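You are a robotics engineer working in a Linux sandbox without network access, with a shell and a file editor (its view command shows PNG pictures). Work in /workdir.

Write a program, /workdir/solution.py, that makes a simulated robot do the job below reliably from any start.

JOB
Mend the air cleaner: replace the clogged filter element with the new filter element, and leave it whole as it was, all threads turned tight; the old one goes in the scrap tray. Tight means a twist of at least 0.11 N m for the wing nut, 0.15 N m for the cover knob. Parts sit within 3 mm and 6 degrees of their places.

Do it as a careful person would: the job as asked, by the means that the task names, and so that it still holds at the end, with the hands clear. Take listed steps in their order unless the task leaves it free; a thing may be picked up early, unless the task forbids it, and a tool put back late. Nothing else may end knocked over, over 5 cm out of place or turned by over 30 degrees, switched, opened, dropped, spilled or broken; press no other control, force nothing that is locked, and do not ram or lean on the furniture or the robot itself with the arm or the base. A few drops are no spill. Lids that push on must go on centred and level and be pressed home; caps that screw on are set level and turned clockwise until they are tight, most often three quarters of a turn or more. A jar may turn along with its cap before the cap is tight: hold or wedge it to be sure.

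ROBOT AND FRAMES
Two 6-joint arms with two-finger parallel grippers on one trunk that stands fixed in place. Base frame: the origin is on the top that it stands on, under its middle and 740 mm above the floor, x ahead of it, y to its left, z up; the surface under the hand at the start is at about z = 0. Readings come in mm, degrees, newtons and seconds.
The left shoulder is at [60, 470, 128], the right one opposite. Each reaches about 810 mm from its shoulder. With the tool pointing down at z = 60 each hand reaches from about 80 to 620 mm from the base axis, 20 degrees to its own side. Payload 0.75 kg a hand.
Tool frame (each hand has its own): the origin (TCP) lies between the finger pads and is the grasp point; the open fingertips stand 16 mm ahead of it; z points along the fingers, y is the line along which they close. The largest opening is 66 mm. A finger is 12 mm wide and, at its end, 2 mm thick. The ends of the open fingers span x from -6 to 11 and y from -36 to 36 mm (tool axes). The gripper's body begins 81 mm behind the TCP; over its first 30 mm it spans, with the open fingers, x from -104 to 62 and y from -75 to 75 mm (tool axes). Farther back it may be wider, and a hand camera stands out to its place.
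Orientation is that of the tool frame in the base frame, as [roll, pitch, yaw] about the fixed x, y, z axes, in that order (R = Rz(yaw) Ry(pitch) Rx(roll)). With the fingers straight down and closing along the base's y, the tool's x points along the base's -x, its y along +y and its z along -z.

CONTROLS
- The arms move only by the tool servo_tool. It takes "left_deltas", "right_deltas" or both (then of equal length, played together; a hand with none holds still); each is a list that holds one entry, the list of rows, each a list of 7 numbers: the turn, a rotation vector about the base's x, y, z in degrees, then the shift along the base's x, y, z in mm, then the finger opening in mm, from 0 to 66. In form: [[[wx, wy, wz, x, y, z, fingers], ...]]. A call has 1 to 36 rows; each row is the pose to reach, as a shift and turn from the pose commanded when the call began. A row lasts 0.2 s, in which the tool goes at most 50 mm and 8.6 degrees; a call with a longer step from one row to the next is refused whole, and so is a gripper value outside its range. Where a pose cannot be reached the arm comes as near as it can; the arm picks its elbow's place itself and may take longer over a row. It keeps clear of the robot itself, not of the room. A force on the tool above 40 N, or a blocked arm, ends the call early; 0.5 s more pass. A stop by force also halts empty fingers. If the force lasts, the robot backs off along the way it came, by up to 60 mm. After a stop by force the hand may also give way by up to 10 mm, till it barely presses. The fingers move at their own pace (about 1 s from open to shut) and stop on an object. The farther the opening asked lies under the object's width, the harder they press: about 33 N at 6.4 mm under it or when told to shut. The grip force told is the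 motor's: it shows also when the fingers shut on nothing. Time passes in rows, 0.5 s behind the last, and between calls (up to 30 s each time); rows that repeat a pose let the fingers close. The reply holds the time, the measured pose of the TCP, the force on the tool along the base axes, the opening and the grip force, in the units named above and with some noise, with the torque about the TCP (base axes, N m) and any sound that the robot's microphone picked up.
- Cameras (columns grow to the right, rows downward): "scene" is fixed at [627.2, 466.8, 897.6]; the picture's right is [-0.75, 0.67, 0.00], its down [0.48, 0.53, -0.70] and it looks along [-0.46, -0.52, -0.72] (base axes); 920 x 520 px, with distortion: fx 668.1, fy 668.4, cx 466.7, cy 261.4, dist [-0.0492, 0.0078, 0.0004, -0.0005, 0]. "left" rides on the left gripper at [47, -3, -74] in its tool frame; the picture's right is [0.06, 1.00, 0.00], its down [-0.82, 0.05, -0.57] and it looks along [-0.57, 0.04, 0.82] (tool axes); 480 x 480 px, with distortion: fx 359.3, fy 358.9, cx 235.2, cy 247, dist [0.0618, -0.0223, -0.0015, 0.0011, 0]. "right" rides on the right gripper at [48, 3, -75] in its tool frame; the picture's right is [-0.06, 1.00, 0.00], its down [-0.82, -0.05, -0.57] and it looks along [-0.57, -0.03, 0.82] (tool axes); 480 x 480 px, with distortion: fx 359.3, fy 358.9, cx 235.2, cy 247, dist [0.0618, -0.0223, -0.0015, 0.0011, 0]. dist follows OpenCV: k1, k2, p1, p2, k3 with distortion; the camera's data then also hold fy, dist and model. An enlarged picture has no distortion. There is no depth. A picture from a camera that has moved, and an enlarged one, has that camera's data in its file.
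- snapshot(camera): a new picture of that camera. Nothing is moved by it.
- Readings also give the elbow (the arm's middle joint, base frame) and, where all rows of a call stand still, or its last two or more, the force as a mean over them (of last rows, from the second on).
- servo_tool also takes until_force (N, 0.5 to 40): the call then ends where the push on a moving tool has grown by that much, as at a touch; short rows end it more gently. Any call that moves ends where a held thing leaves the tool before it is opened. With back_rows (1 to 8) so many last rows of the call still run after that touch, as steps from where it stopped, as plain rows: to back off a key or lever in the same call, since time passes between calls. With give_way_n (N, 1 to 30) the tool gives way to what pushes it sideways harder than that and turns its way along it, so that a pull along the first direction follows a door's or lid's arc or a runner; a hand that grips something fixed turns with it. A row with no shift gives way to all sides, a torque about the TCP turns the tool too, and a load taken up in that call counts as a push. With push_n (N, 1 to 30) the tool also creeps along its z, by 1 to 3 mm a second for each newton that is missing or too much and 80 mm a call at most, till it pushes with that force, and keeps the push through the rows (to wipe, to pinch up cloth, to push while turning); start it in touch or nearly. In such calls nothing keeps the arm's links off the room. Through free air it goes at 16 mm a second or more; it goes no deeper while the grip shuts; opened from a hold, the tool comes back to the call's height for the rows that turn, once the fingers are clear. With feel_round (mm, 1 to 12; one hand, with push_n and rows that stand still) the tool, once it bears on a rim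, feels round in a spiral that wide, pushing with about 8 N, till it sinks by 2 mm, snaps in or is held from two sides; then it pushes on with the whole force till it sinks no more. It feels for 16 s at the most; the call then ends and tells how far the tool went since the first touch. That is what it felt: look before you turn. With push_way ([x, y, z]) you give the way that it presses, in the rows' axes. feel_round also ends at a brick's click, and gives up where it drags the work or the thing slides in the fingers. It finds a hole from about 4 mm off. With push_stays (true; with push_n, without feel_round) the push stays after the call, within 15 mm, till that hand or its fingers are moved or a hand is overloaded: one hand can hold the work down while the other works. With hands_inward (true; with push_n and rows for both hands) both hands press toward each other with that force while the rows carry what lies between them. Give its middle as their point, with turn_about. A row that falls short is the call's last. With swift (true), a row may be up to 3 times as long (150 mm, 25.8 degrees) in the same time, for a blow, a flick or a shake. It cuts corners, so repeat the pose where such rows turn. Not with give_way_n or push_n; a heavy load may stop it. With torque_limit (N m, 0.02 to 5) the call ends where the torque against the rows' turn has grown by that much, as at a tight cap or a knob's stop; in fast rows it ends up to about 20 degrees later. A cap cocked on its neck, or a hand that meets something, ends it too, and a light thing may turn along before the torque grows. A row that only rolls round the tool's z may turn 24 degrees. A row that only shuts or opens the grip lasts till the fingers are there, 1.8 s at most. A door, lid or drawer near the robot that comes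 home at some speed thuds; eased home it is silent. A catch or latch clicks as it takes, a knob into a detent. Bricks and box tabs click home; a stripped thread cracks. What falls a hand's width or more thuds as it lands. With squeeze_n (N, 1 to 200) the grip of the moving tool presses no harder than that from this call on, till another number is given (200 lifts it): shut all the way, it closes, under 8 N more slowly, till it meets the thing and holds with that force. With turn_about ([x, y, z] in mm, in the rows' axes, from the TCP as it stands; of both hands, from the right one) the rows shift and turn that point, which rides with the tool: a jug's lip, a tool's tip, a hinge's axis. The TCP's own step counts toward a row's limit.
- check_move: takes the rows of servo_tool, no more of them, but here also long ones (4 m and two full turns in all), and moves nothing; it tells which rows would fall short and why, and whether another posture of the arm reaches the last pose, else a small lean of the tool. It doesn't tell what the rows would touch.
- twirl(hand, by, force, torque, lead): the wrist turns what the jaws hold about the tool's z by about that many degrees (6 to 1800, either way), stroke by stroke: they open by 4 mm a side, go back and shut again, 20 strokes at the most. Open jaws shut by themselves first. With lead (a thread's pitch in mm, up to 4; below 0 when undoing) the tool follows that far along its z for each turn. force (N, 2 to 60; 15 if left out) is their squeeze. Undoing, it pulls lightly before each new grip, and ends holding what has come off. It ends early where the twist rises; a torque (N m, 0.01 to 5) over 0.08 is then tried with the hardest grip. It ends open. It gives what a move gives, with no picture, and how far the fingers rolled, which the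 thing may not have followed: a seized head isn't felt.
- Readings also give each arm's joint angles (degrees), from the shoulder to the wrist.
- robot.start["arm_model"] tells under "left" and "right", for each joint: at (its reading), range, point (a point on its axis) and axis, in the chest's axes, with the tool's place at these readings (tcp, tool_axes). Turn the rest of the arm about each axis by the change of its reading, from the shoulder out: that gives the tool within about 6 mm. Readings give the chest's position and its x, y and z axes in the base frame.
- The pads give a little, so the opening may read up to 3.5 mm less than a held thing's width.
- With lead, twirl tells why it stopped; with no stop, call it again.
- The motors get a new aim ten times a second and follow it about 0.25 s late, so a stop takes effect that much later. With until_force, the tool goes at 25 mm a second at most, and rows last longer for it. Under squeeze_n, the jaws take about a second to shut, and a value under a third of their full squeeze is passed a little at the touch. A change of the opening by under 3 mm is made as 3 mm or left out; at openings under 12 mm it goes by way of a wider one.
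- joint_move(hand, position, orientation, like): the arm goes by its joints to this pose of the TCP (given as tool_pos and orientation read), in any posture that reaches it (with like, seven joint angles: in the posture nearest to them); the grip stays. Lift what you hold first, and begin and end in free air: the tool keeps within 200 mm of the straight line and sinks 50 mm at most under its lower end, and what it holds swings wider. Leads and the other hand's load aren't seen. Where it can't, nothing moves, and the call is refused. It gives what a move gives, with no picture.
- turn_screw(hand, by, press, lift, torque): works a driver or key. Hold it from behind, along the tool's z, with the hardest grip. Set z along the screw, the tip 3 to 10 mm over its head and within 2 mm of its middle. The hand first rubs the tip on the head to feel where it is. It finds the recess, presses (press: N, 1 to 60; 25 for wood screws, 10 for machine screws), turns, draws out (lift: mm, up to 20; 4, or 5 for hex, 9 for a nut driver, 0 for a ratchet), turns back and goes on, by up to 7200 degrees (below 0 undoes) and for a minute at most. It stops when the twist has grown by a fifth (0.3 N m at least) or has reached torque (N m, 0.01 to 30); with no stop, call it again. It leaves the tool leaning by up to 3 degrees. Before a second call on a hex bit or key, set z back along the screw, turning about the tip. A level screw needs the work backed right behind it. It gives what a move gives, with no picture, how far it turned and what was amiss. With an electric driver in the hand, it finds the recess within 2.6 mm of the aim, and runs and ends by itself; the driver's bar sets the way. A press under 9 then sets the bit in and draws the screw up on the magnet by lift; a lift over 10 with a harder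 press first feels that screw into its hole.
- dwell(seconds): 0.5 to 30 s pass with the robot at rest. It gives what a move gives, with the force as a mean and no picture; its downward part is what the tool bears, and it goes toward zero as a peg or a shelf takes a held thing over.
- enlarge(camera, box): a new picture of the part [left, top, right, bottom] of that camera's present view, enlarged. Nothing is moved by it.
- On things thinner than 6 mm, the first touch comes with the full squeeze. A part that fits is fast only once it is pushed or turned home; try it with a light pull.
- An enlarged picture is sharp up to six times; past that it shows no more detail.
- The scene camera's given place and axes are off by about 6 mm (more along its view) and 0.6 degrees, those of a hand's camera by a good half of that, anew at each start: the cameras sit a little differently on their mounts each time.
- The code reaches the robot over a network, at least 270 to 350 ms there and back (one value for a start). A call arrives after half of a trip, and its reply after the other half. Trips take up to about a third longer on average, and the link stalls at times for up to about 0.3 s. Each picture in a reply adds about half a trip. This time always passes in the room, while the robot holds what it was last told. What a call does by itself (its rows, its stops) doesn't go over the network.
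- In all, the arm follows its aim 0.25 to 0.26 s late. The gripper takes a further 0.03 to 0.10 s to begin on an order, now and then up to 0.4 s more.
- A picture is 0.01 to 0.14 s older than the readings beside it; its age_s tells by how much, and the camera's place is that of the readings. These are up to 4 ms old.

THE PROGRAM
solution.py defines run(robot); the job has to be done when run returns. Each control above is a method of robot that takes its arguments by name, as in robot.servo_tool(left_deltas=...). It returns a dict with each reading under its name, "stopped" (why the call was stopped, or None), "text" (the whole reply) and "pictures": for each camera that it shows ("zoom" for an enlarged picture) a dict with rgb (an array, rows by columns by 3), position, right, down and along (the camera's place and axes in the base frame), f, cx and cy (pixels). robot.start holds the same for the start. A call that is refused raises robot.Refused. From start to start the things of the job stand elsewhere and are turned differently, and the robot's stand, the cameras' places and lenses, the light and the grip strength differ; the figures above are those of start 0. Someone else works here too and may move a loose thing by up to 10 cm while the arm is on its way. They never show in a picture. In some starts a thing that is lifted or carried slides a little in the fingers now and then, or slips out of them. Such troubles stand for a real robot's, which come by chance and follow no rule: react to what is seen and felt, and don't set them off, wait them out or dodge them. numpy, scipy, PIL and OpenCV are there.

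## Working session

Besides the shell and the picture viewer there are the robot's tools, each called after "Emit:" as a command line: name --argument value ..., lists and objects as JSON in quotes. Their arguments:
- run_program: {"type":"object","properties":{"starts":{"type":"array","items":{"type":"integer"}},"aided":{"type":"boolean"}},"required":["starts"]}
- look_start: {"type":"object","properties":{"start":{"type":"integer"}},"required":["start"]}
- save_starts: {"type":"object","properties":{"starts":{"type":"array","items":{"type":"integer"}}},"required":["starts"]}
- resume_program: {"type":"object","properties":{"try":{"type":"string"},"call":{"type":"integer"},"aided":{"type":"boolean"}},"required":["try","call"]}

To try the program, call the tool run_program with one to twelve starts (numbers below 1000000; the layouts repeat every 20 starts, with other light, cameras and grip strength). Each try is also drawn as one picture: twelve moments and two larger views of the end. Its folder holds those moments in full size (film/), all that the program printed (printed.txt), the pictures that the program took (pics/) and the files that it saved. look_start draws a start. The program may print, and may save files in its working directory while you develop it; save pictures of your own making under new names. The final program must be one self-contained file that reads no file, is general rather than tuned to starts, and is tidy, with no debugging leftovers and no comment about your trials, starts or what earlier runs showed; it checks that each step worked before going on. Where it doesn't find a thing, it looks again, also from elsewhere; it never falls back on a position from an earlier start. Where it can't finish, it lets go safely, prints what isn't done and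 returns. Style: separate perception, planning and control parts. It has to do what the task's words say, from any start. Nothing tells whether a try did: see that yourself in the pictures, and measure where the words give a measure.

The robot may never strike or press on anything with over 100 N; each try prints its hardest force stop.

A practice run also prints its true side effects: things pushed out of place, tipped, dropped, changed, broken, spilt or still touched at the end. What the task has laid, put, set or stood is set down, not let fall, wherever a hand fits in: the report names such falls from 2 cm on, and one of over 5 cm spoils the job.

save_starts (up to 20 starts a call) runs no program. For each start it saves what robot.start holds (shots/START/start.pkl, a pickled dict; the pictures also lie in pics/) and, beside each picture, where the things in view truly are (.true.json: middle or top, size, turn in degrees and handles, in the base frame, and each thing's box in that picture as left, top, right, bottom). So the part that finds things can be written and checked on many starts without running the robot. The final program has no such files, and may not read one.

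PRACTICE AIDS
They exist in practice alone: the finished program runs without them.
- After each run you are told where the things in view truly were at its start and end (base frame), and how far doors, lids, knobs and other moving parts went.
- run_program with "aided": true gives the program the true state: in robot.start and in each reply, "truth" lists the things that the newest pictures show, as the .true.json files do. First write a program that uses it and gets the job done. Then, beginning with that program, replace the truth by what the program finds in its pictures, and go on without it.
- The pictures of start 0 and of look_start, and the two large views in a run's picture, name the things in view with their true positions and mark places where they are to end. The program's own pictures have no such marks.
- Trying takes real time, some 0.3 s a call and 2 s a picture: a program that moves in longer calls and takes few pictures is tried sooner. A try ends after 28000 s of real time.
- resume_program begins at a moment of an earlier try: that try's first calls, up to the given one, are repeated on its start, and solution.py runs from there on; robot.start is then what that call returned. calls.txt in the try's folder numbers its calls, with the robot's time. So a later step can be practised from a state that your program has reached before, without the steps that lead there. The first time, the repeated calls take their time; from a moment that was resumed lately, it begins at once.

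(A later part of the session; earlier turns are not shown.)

View /tmp/m0.png

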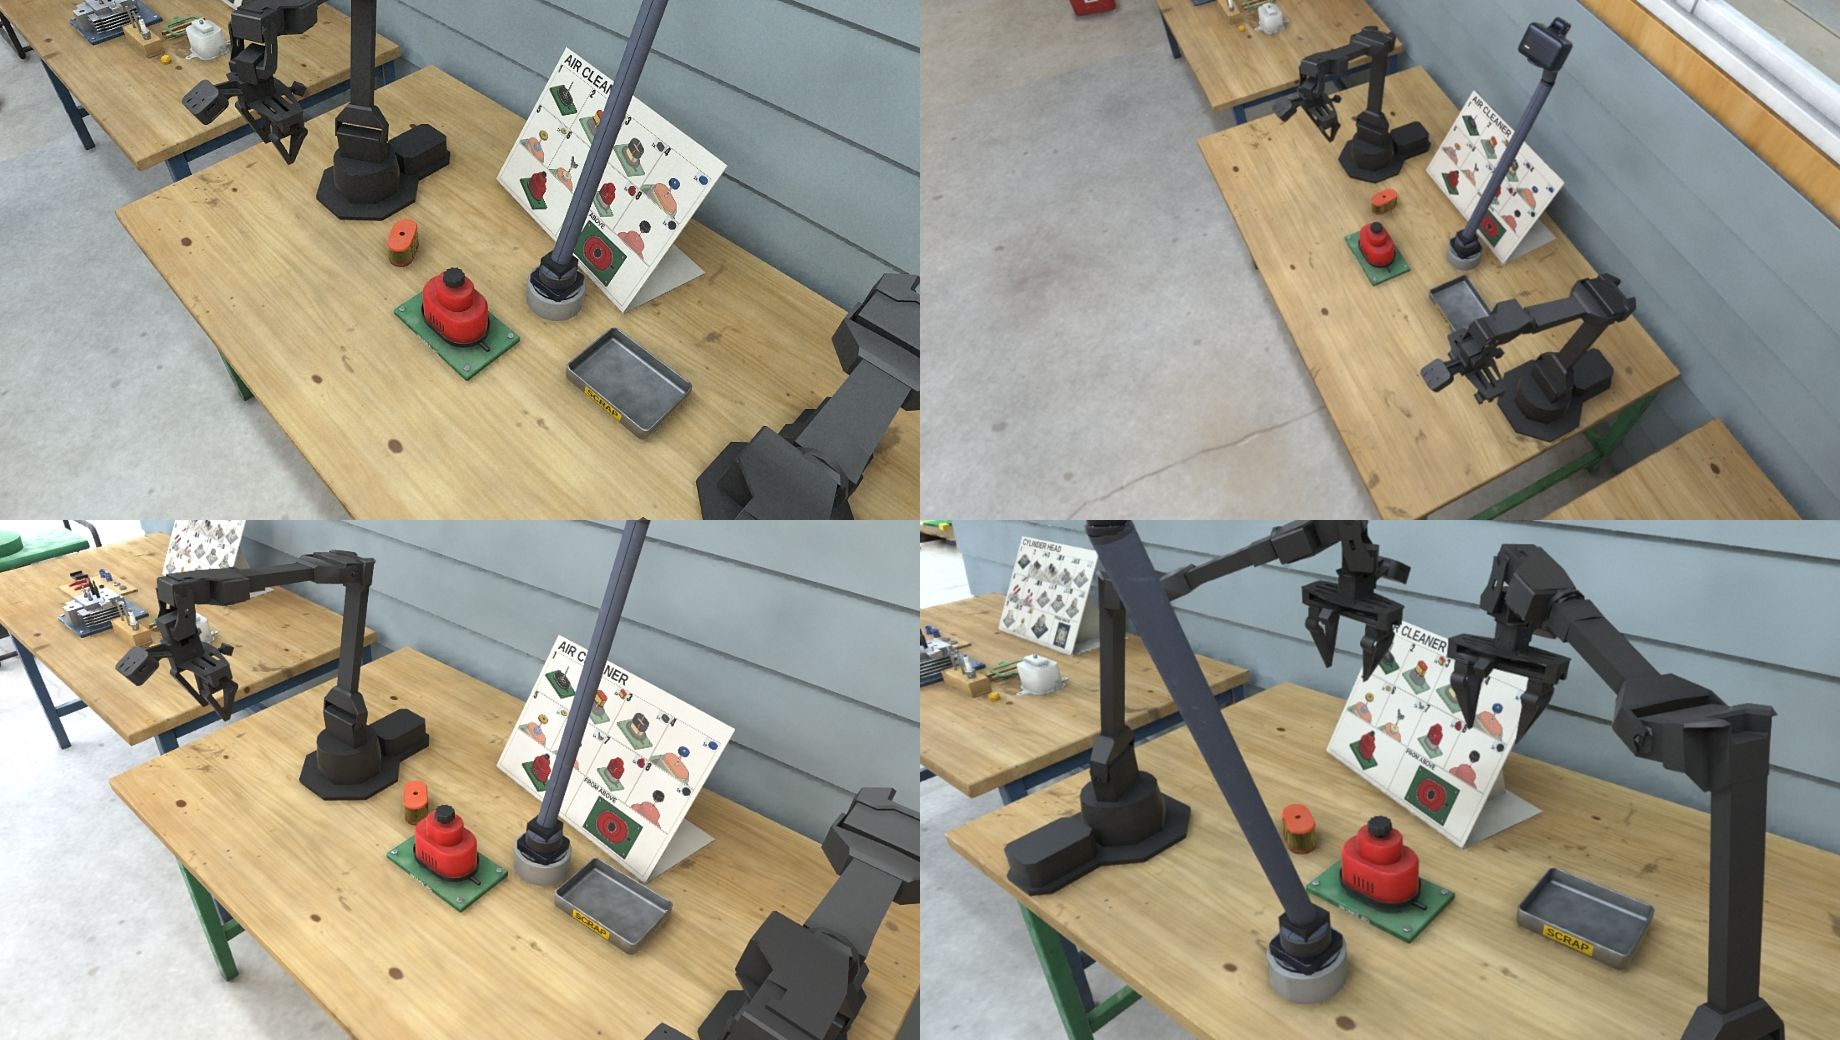

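View /tmp/m1.png

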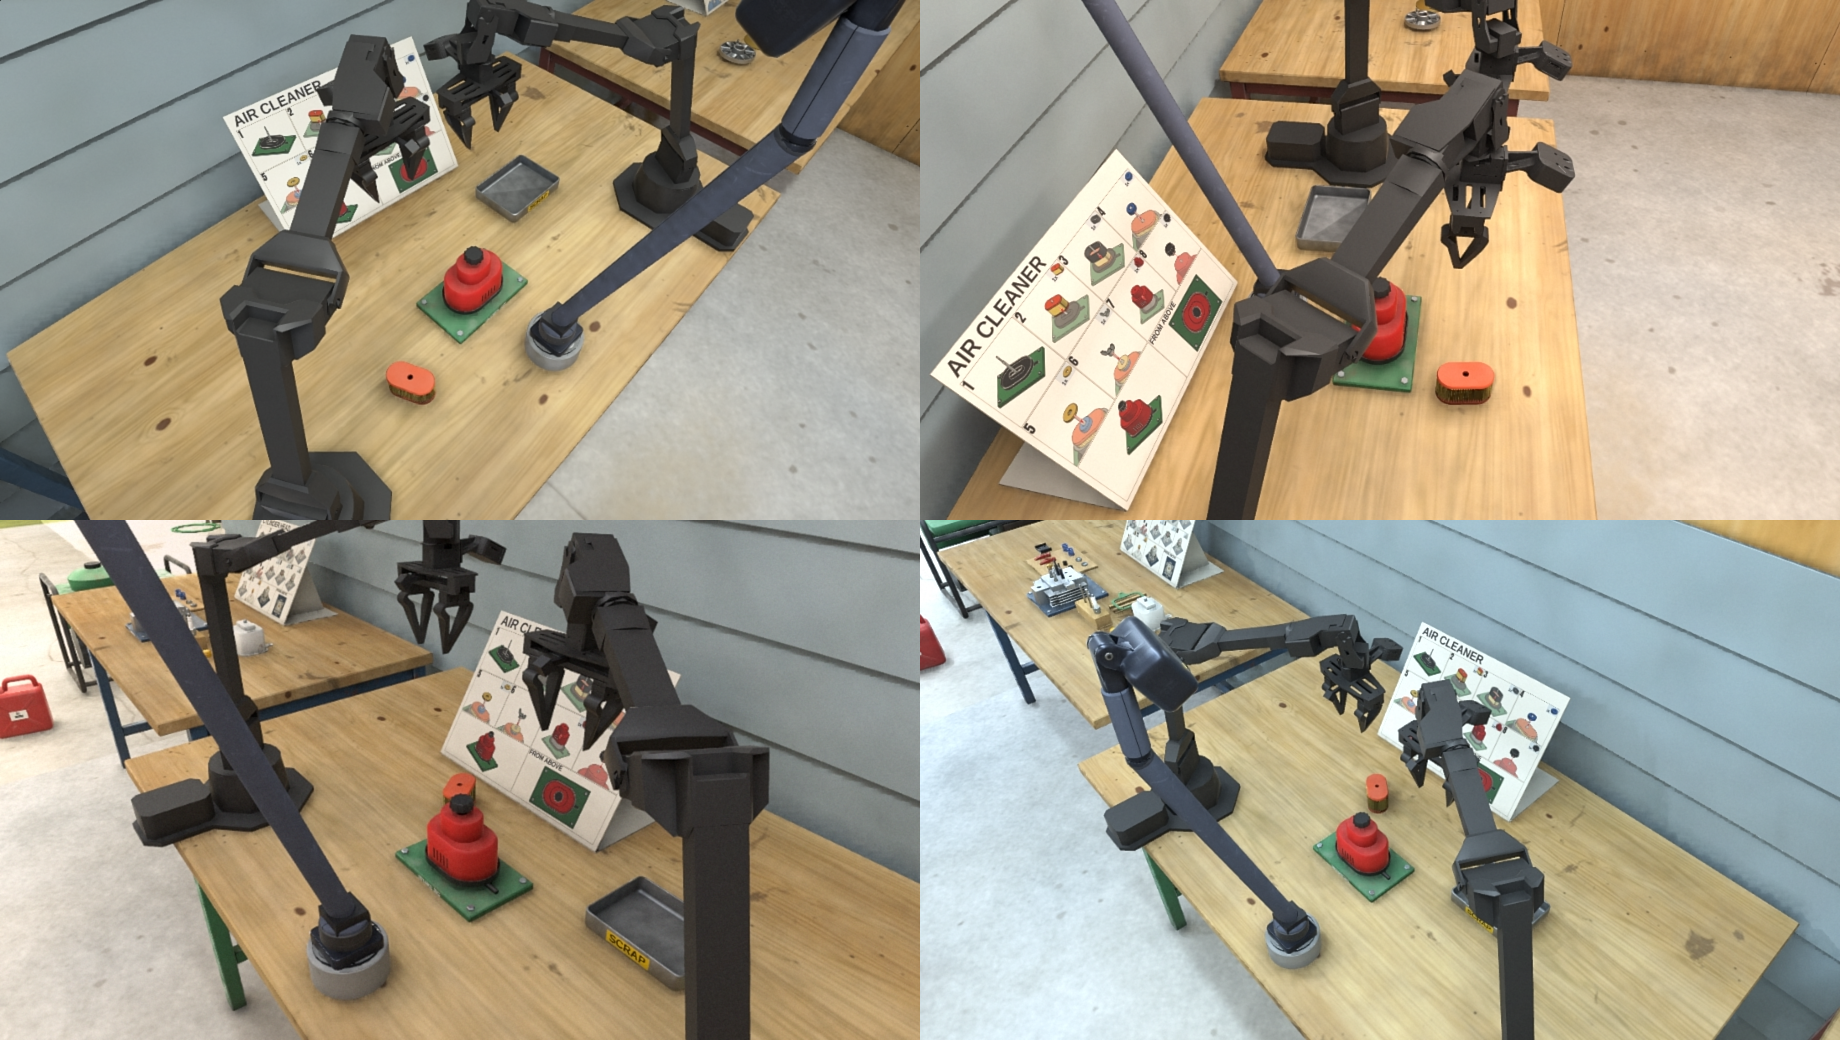

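View /tmp/m2.png

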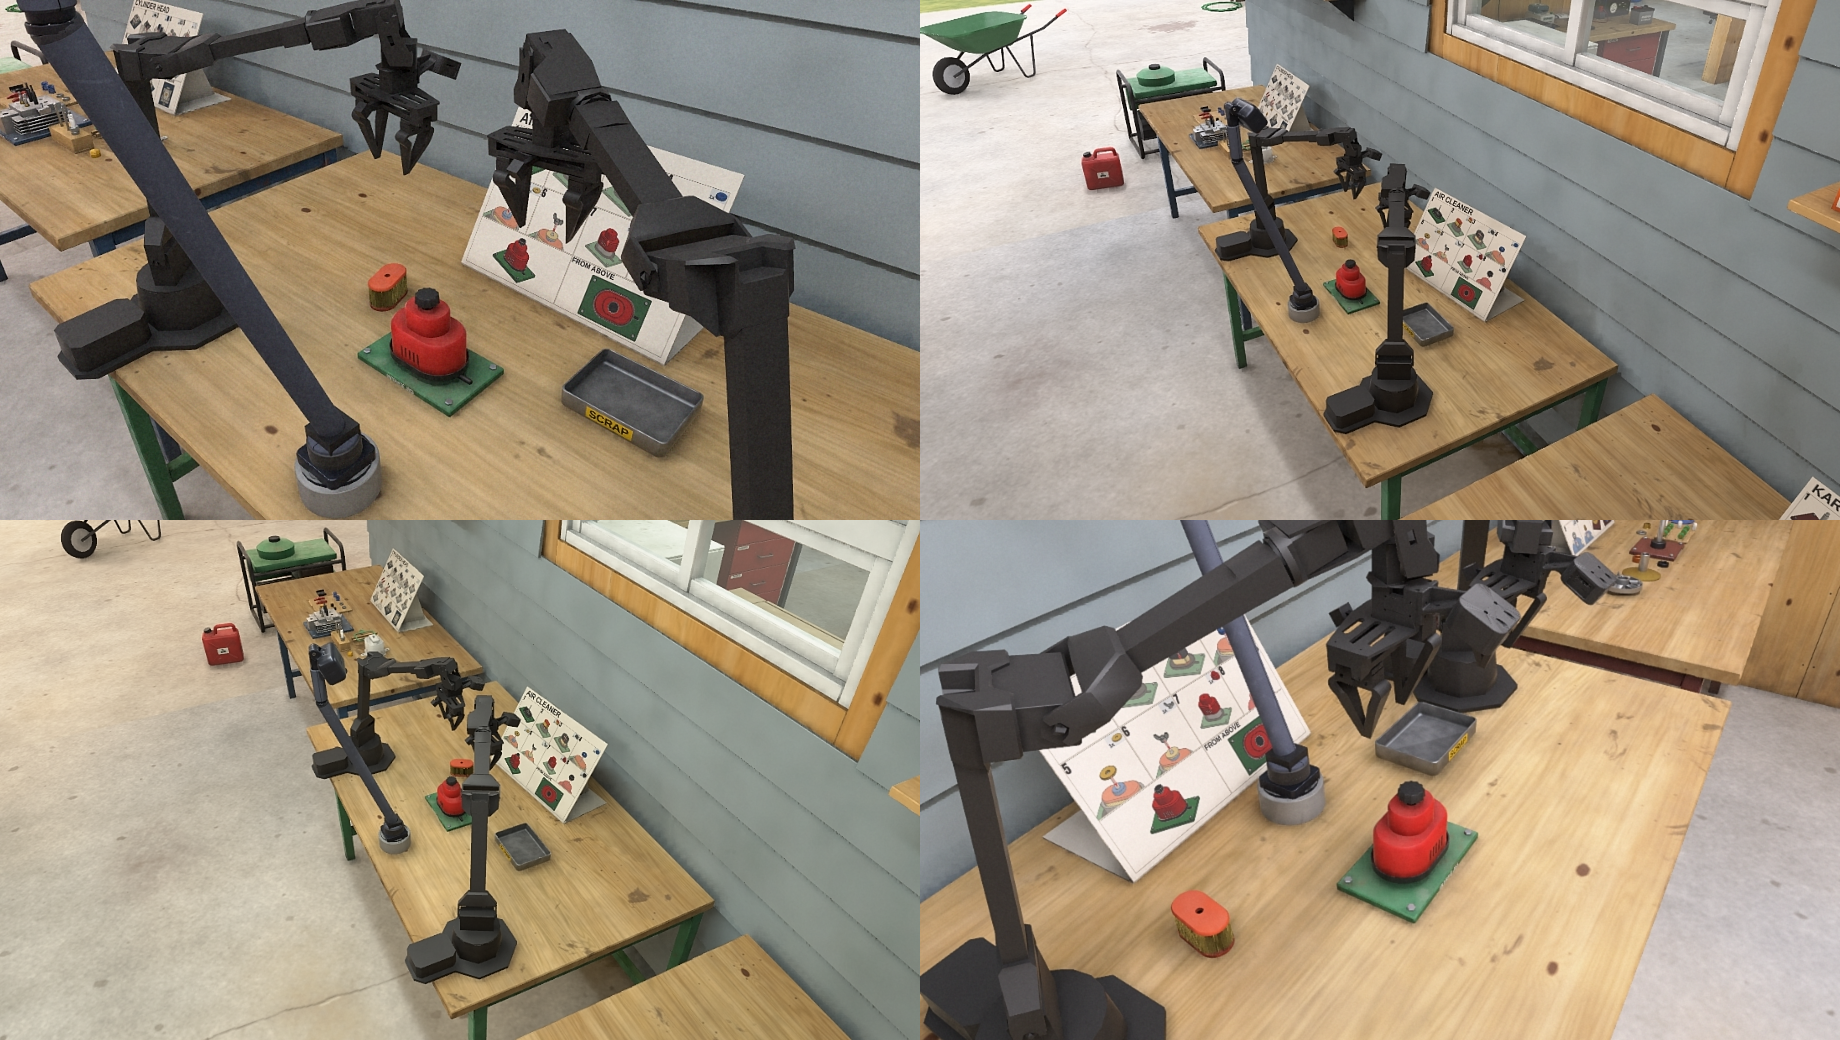

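View /tmp/m3.png

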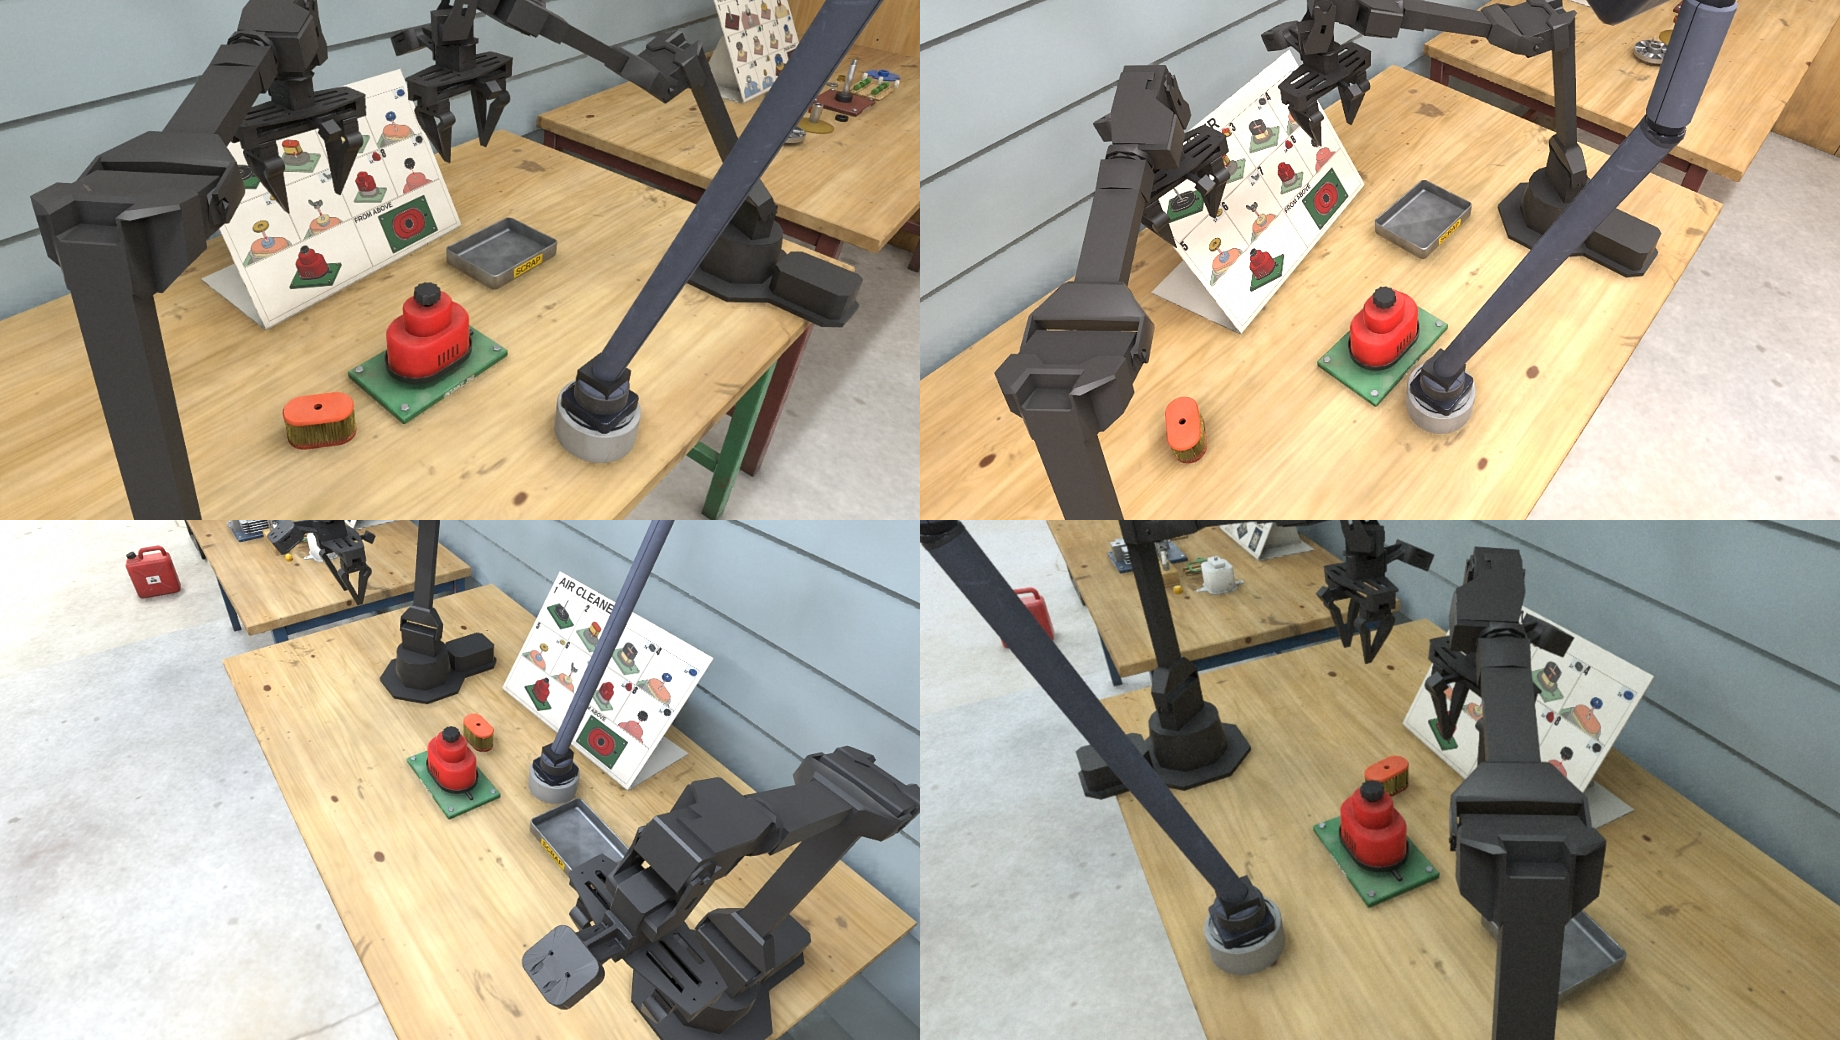

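View /tmp/m4.png

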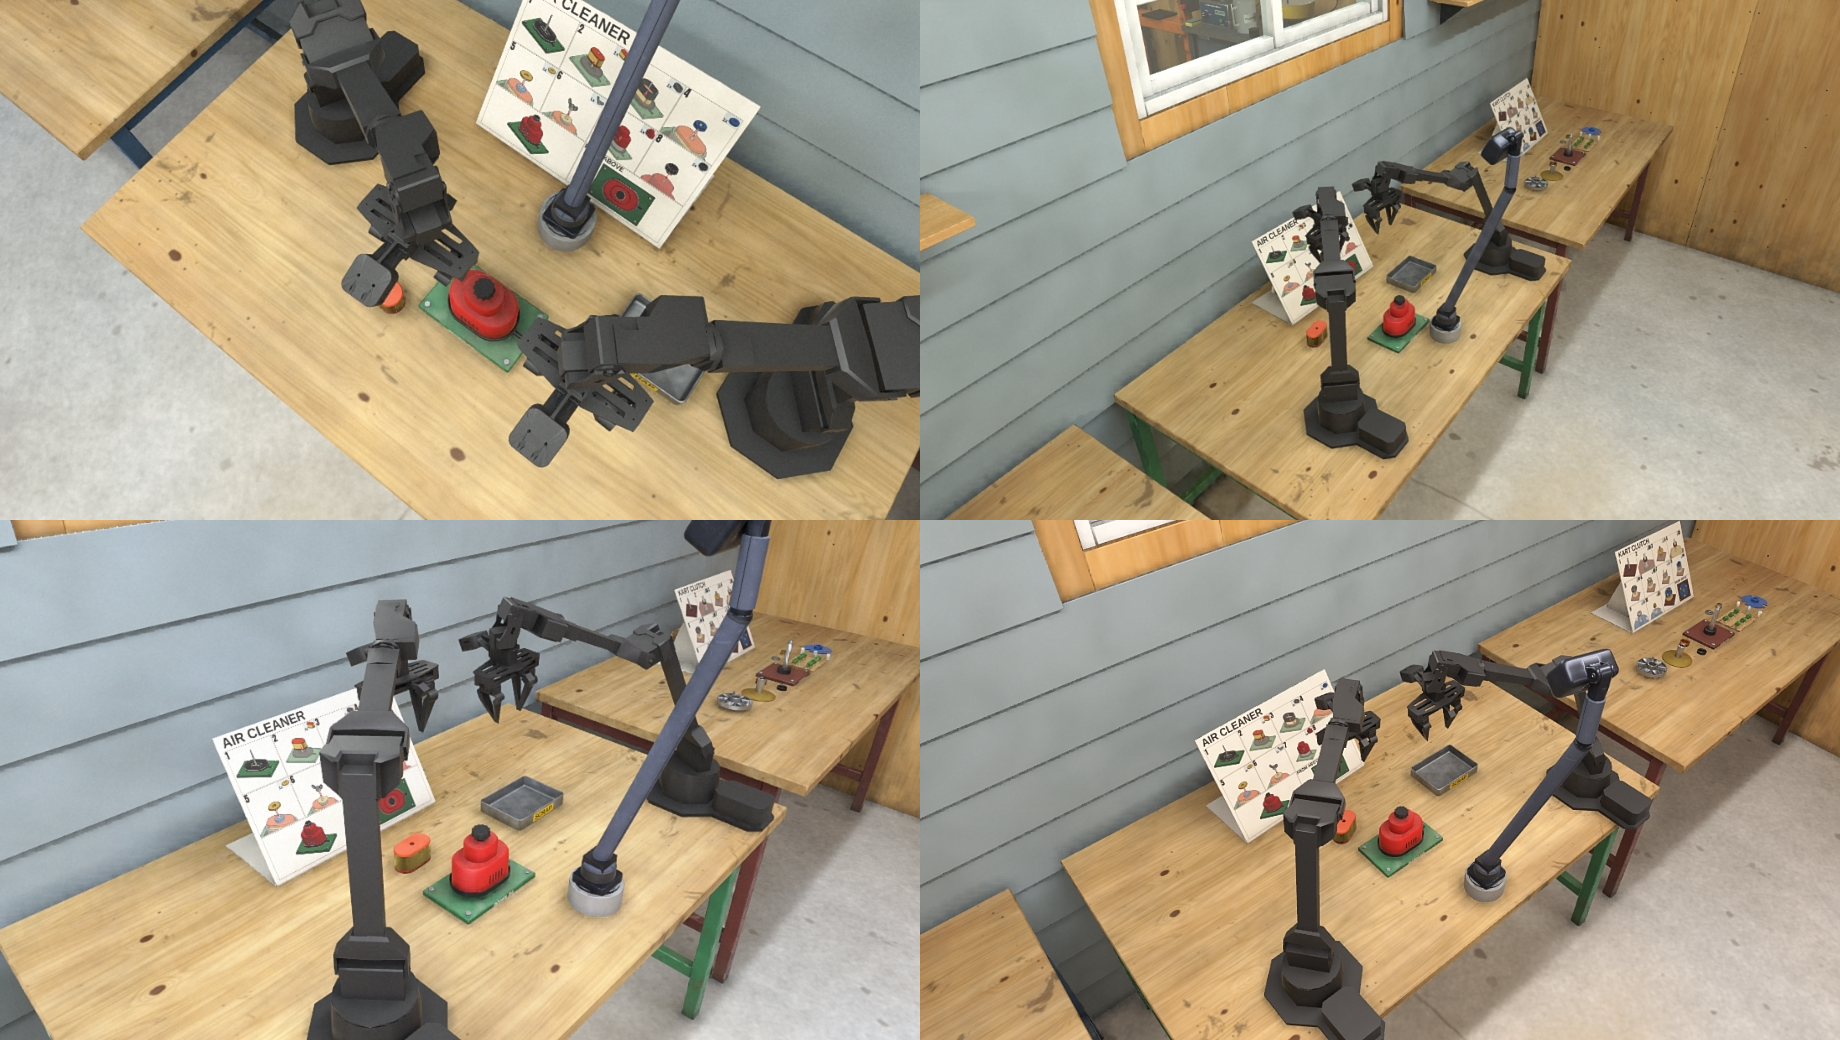

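```bash
cd /workdir; cat > solution.py <<'EOF'
import numpy as np
from PIL import Image
def run(robot):
    print([m for m in dir(robot) if not m.startswith('_')])
    for i,b in enumerate([(10,240,170,400),(90,200,250,360),(160,160,320,320),(80,360,240,520),(170,250,330,410),(510,340,610,420)]):
        r=robot.enlarge(camera='scene',box=list(b))
        print(r['text'])
        p=r['pictures']['zoom']
        print({k:(v if k!='rgb' else v.shape) for k,v in p.items()})
        Image.fromarray(p['rgb']).save(f'z{i}.png')
    print(r.get('truth'))
EOF
```

```text
(no output)
```

Emit:
run_program --starts '[5]' --aided true

```text
start 5: the program ran to its end; ended at 4 s after 6 calls; force stops 0; side effects: none; picture: runs/002_start5/film.png
truly, at the start (base frame, mm): new filter element middle [307.0, -102.0, 23.0], turned -172.0 degrees; air cleaner cover middle [170.0, -20.0, 68.0], turned 90.0 degrees; cover knob middle [170.0, -20.0, 121.0], turned 90.0 degrees; scrap top [50.0, 250.0, 4.0], turned 90.0 degrees; scrap tray middle [50.0, 250.0, 15.0], turned 90.0 degrees
truly, at the end (base frame, mm): new filter element middle [307.0, -102.0, 23.0], turned -172.0 degrees; air cleaner cover middle [170.0, -20.0, 68.0], turned 90.0 degrees; cover knob middle [170.0, -20.0, 121.0], turned 90.0 degrees; scrap top [50.0, 250.0, 4.0], turned 90.0 degrees; scrap tray middle [50.0, 250.0, 15.0], turned 90.0 degrees
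['Refused', 'start']
3.16 times; it has an f, cx and cy of its own
{'position': array([ 264.4, -672.6,  831.5]), 'right': array([0.994, 0.109, 0.   ]), 'down': array([ 0.077 , -0.7024, -0.7076]), 'along': array([-0.0771,  0.7034, -0.7066]), 'f': 2065.4, 'cx': 1529.3, 'cy': 69.5, 'age_s': 0.031, 'rgb': (518, 920, 3)}
3.18 times; it has an f, cx and cy of its own
{'position': array([ 264.4, -672.6,  831.5]), 'right': array([0.994, 0.109, 0.   ]), 'down': array([ 0.077 , -0.7024, -0.7076]), 'along': array([-0.0771,  0.7034, -0.7066]), 'f': 2081.5, 'cx': 1415.8, 'cy': 198.7, 'age_s': 0.043, 'rgb': (518, 920, 3)}
3.20 times; it has an f, cx and cy of its own
{'position': array([ 264.4, -672.6,  831.5]), 'right': array([0.994, 0.109, 0.   ]), 'down': array([ 0.077 , -0.7024, -0.7076]), 'along': array([-0.0771,  0.7034, -0.7066]), 'f': 2093.4, 'cx': 1191.7, 'cy': 328.2, 'age_s': 0.044, 'rgb': (518, 920, 3)}
3.13 times; it has an f, cx and cy of its own
{'position': array([ 264.4, -672.6,  831.5]), 'right': array([0.994, 0.109, 0.   ]), 'down': array([ 0.077 , -0.7024, -0.7076]), 'along': array([-0.0771,  0.7034, -0.7066]), 'f': 2048.7, 'cx': 1437.0, 'cy': -310.8, 'age_s': 0.023, 'rgb': (518, 920, 3)}
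3.20 times; it has an f, cx and cy of its own
{'position': array([ 264.4, -672.6,  831.5]), 'right': array([0.994, 0.109, 0.   ]), 'down': array([ 0.077 , -0.7024, -0.7076]), 'along': array([-0.0771,  0.7034, -0.7066]), 'f': 2091.2, 'cx': 1158.8, 'cy': 37.0, 'age_s': 0.044, 'rgb': (518, 920, 3)}
6.41 times; it has an f, cx and cy of its own
{'position': array([ 264.4, -672.6,  831.5]), 'right': array([0.994, 0.109, 0.   ]), 'down': array([ 0.077 , -0.7024, -0.7076]), 'along': array([-0.0771,  0.7034, -0.7066]), 'f': 4193.3, 'cx': -141.1, 'cy': -504.1, 'age_s': 0.046, 'rgb': (518, 920, 3)}
[{'name': 'new filter element', 'centre': [307.0, -102.0, 23.0], 'size': [83.0, 45.0, 46.0], 'yaw': -172.0, 'tilt': 0, 'foot_top_z': [0.0, 46.0]}, {'name': 'air cleaner cover', 'centre': [170.0, -20.0, 68.0], 'size': [118.0, 76.0, 84.0], 'yaw': 90.0, 'tilt': 0, 'foot_top_z': [26.0, 110.0]}, {'name': 'cover knob', 'centre': [170.0, -20.0, 121.0], 'size': [36.0, 36.0, 22.0], 'yaw': 90.0, 'tilt': 0, 'foot_top_z': [110.0, 132.0]}, {'name': 'scrap', 'top': [50.0, 250.0, 4.0], 'size': [154.0, 114.0], 'yaw': 90.0}, {'name': 'scrap tray', 'centre': [50.0, 250.0, 15.0], 'size': [160.0, 120.0, 30.0], 'yaw': 90.0, 'tilt': 0, 'foot_top_z': [0.0, 30.0]}]
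```

```bash
cd /workdir; ls -R runs/002_start5 | head -50; cat runs/002_start5/calls.txt; python3 -c "
import cv2,numpy as np,glob
d='runs/002_start5/'
fs=sorted(glob.glob(d+'**/z?.png',recursive=True)); print(fs)
ims=[cv2.imread(f) for f in fs]
cv2.imwrite('/tmp/a.png',np.vstack([np.hstack(ims[0:2]),np.hstack(ims[2:4]),np.hstack(ims[4:6])]))"
```

```text
runs/002_start5:
calls.txt
film
film.png
pics
printed.txt
solution.py
z0.png
z1.png
z2.png
z3.png
z4.png
z5.png

runs/002_start5/film:
00_0s.png
01_0s.png
02_0s.png
03_0s.png
04_0s.png
05_0s.png
06_4s.png
07_4s.png
08_4s.png
09_4s.png
10_4s.png
11_4s.png

runs/002_start5/pics:
000_left.json
000_left.png
000_right.json
000_right.png
000_scene.json
000_scene.png
001_zoom.json
001_zoom.png
002_zoom.json
002_zoom.png
003_zoom.json
003_zoom.png
004_zoom.json
004_zoom.png
005_zoom.json
005_zoom.png
006_zoom.json
006_zoom.png
1 0.2 s enlarge
2 0.9 s enlarge
3 1.6 s enlarge
4 2.3 s enlarge
5 3.0 s enlarge
6 3.7 s enlarge
['runs/002_start5/z0.png', 'runs/002_start5/z1.png', 'runs/002_start5/z2.png', 'runs/002_start5/z3.png', 'runs/002_start5/z4.png', 'runs/002_start5/z5.png']
```

View /tmp/a.png

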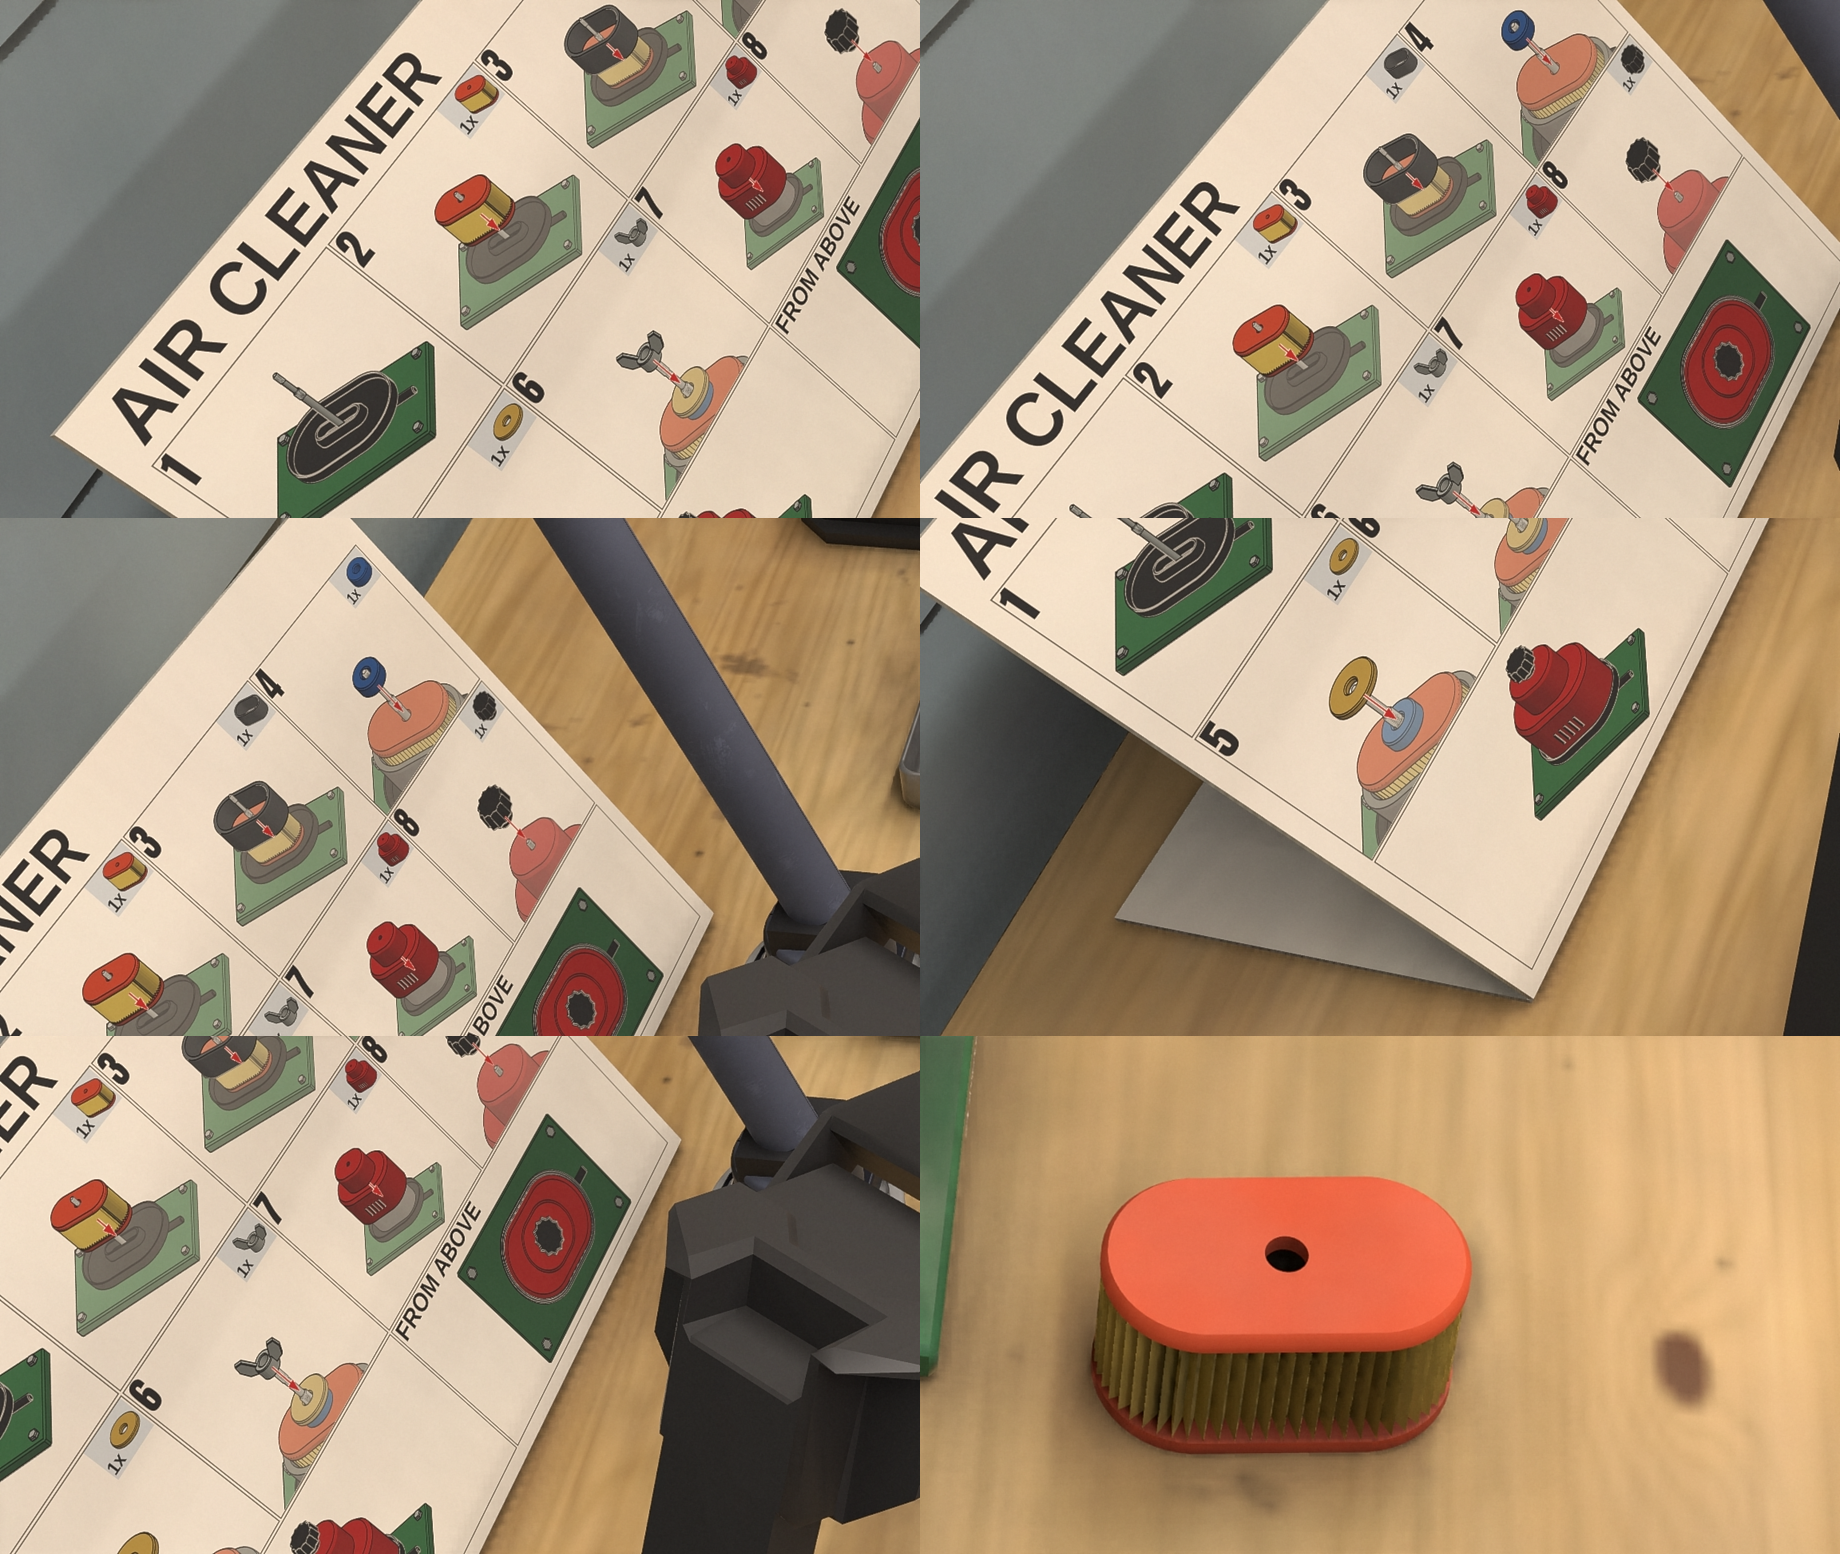

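```bash
mkdir -p /workdir/dev; cd /workdir
cat > dev/lib0.py <<'EOF'
import numpy as np, pickle, time
from scipy.spatial.transform import Rotation as Rot
np.set_printoptions(precision=2, suppress=True, linewidth=200)
def down(h):
    h=np.radians(h); c,s=np.cos(h),np.sin(h)
    return np.array([[-c,-s,0],[-s,c,0],[0,0,-1.]])
LOG=[]
class A:
    def __init__(s,robot,side):
        s.r=robot; s.side=side; s.last=robot.start; s.w=s.last[side+'_width']
    def g(s,k): return np.array(s.last[s.side+'_'+k])
    @property
    def p(s): return s.g('tool_pos')
    @property
    def R(s): return Rot.from_euler('xyz',s.g('orientation'),degrees=True).as_matrix()
    def note(s,r,tag):
        s.last=r
        LOG.append((tag,{k:v for k,v in r.items()}))
        print(len(LOG),tag,'t',r['time'],'p',s.p,'o',s.g('orientation'),'F',s.g('contact_force'),'T',s.g('torque'),'w',s.g('width'),s.g('grip_force'),r['stopped'] or '',list(r.get('pictures',{})) or '')
        return r
    def rel(s,d=(0,0,0),w=(0,0,0),width=None,n=None,hold=0,speed=30,tag='',**kw):
        d=np.array(d,float); w=np.array(w,float)
        if width is not None: s.w=width
        if n is None: n=int(max(1,np.ceil(np.linalg.norm(d)/speed),np.ceil(np.linalg.norm(w)/8)))
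        rows=[[*(w*k/n),*(d*k/n),s.w] for k in range(1,n+1)]
        rows+= [rows[-1]]*hold
        rows=[[float(x) for x in r] for r in rows]
        return s.note(s.r.servo_tool(**{s.side+'_deltas':[rows]},**kw),f'rel {tag} {d} {w}')
    def go(s,p,R=None,it=1,tol=0.4,**kw):
        for i in range(it):
            d=np.array(p)-s.p
            w=np.zeros(3) if R is None else Rot.from_matrix(R@s.R.T).as_rotvec(degrees=True)
            if i and np.linalg.norm(d)<tol and np.linalg.norm(w)<tol: break
            s.rel(d,w,**kw)
    def snap(s,cam=None,tag=''):
        return s.note(s.r.snapshot(camera=cam or s.side),'snap '+tag)
    def zoom(s,box,cam=None,tag=''):
        return s.note(s.r.enlarge(camera=cam or s.side,box=[int(x) for x in box]),'zoom '+tag)
    def zoom_at(s,X,half,tag=''):
        c=s.r.start['pictures'].get('scene') or SCENE
        v=np.array(X)-c['position']; z=v@c['along']
        u=c['cx']+c['f']*(v@c['right'])/z; t=c['cy']+c['f']*(v@c['down'])/z
        h=half*c['f']/z
        return s.zoom([u-h,t-h,u+h,t+h],'scene',tag)
def save():
    pickle.dump(LOG,open('log.pkl','wb'))
def truth(r,name):
    for t in r.get('truth',[]):
        if t['name']==name: return t
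EOF
cat > dev/e1.py <<'EOF'
def run(robot):
    try:
        a=A(robot,'left'); b=A(robot,'right')
        print(robot.start['truth'])
        C=np.array([180,20,0.])
        b.go([300,-330,280],down(20))
        print(b.last['text'])
        a.zoom_at(C+[0,0,60],110)
        a.go(C+[0,90,240],down(-90),it=4)
        a.snap(); print(a.last['text'], a.last['truth'])
        for h,off,z in [(-90,60,200),(-90,0,170),(-60,70,200),(-120,70,200),(-150,70,200),(-30,70,200),(0,70,200),(-90,120,160),(-90,60,200)]:
            a.go(C+[-off*np.cos(np.radians(h)),-off*np.sin(np.radians(h)),z],down(h),it=3)
            a.snap()
        for d in [1,1,1,1,-1,-1,-1,-1,-1,-1]:
            a.rel([d,0,0])
        for d in [1,1,1,1,-1,-1,-1,-1,-1,-1]:
            a.rel([0,d,0])
        for d in [1,1,1,1,-1,-1,-1,-1,-1,-1]:
            a.rel([0,0,d])
        for w in (40,20,0,66):
            a.rel(width=w); a.snap()
    finally: save()
EOF
cat dev/lib0.py dev/e1.py > solution.py
```

```text
(no output)
```

Emit:
run_program --starts '[4]' --aided true

```text
start 4: the program crashed; ended at 3 s after 2 calls; force stops 0; side effects: none; picture: runs/003_start4/film.png
truly, at the start (base frame, mm): new filter element middle [121.0, 232.0, 23.0], turned 24.0 degrees; air cleaner cover middle [180.0, 20.0, 68.0], turned -90.0 degrees; cover knob middle [180.0, 20.0, 121.0], turned -90.0 degrees; scrap top [300.0, -250.0, 4.0], turned -90.0 degrees; scrap tray middle [300.0, -250.0, 15.0], turned -90.0 degrees; leaflet middle [571.0, -17.0, 133.0], turned -96.0 degrees
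truly, at the end (base frame, mm): new filter element middle [121.0, 232.0, 23.0], turned 24.0 degrees; air cleaner cover middle [180.0, 20.0, 68.0], turned -90.0 degrees; cover knob middle [180.0, 20.0, 121.0], turned -90.0 degrees; scrap top [300.0, -250.0, 4.0], turned -90.0 degrees; scrap tray middle [300.0, -250.0, 15.0], turned -90.0 degrees; leaflet middle [571.0, -17.0, 133.0], turned -96.0 degrees
0, 68.0], 'size': [118.0, 76.0, 84.0], 'yaw': -90.0, 'tilt': 0, 'foot_top_z': [26.0, 110.0]}, {'name': 'cover knob', 'centre': [180.0, 20.0, 121.0], 'size': [36.0, 36.0, 22.0], 'yaw': -90.0, 'tilt': 0, 'foot_top_z': [110.0, 132.0]}, {'name': 'scrap', 'top': [300.0, -250.0, 4.0], 'size': [154.0, 114.0], 'yaw': -90.0}, {'name': 'scrap tray', 'centre': [300.0, -250.0, 15.0], 'size': [160.0, 120.0, 30.0], 'yaw': -90.0, 'tilt': 0, 'foot_top_z': [0.0, 30.0]}, {'name': 'leaflet', 'centre': [571.0, -17.0, 133.0], 'size': [420.0, 193.0, 265.0], 'yaw': -96.0, 'tilt': 0, 'foot_top_z': [0.0, 265.0]}]
1 rel  [  26.  -239.6   -1. ] [ 0.88 -0.35 19.7 ] t 2.5 p [ 301.6 -330.   283.5] o [ 179.5   -0.2 -160.2] F [6.9 4.9 4.8] T [-0.03 -0.11 -0.01] w 66.0 0.0  
time: 2.5
left_tool_pos: [270.3, 100.0, 303.1]
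left_orientation: [179.3, -0.6, 179.7]
left_contact_force: [-2.1, 2.5, -3.5]
left_torque: [0.03, -0.08, 0.03]
left_width: 66.0
left_grip_force: 0.0
left_joint angles: [60.3, 17.9, 0.0, 51.1, 0.2, 111.9, 60.0]
left_elbow: [134.2, 341.0, 395.0]
right_tool_pos: [301.6, -330.0, 283.5]
right_orientation: [179.5, -0.2, -160.2]
right_contact_force: [6.9, 4.9, 4.8]
right_torque: [-0.03, -0.11, -0.01]
right_width: 66.0
right_grip_force: 0.0
right_joint angles: [29.7, -14.2, 0.0, 94.7, 0.6, 99.8, 9.9]
right_elbow: [46.0, -477.9, 433.0]
right joints allow a turn about the tool's z of: [160.0, -180.0]
chest position: [-0.2, -0.2, 128.0]
chest axes: [[1.0, 0.0, 0.0], [0.0, 1.0, 0.0], [0.0, 0.0, 1.0]]
Traceback (most recent call last):
  File "solution.py", line 57, in run
    a.zoom_at(C+[0,0,60],110)
    ~~~~~~~~~^^^^^^^^^^^^^^^^
  File "solution.py", line 44, in zoom_at
    return s.zoom([u-h,t-h,u+h,t+h],'scene',tag)
           ~~~~~~^^^^^^^^^^^^^^^^^^^^^^^^^^^^^^^
  File "solution.py", line 38, in zoom
    return s.note(s.r.enlarge(camera=cam or s.side,box=[int(x) for x in box]),'zoom '+tag)
           ~~~~~~^^^^^^^^^^^^^^^^^^^^^^^^^^^^^^^^^^^^^^^^^^^^^^^^^^^^^^^^^^^^^^^^^^^^^^^^^
  File "solution.py", line 19, in note
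    print(len(LOG),tag,'t',r['time'],'p',s.p,'o',s.g('orientation'),'F',s.g('contact_force'),'T',s.g('torque'),'w',s.g('width'),s.g('grip_force'),r['stopped'] or '',list(r.get('pictures',{})) or '')
                           ~^^^^^^^^
KeyError: 'time'
```

```bash
cd /workdir; python3 - <<'EOF'
s=open('dev/lib0.py').read()
s=s.replace("""        s.last=r
        LOG.append((tag,{k:v for k,v in r.items()}))
""","""        LOG.append((tag,{k:v for k,v in r.items()}))
        if 'time' not in r:
            print(len(LOG),tag); return r
        s.last=r
""")
open('dev/lib0.py','w').write(s)
s=open('dev/e1.py').read()
s=s.replace("        print(robot.start['truth'])\n","").replace("        print(b.last['text'])\n","").replace("print(a.last['text'], a.last['truth'])","print(LOG[-1][1]['text'])")
open('dev/e1.py','w').write(s)
EOF
cat dev/lib0.py dev/e1.py > solution.py
```

```text
(no output)
```

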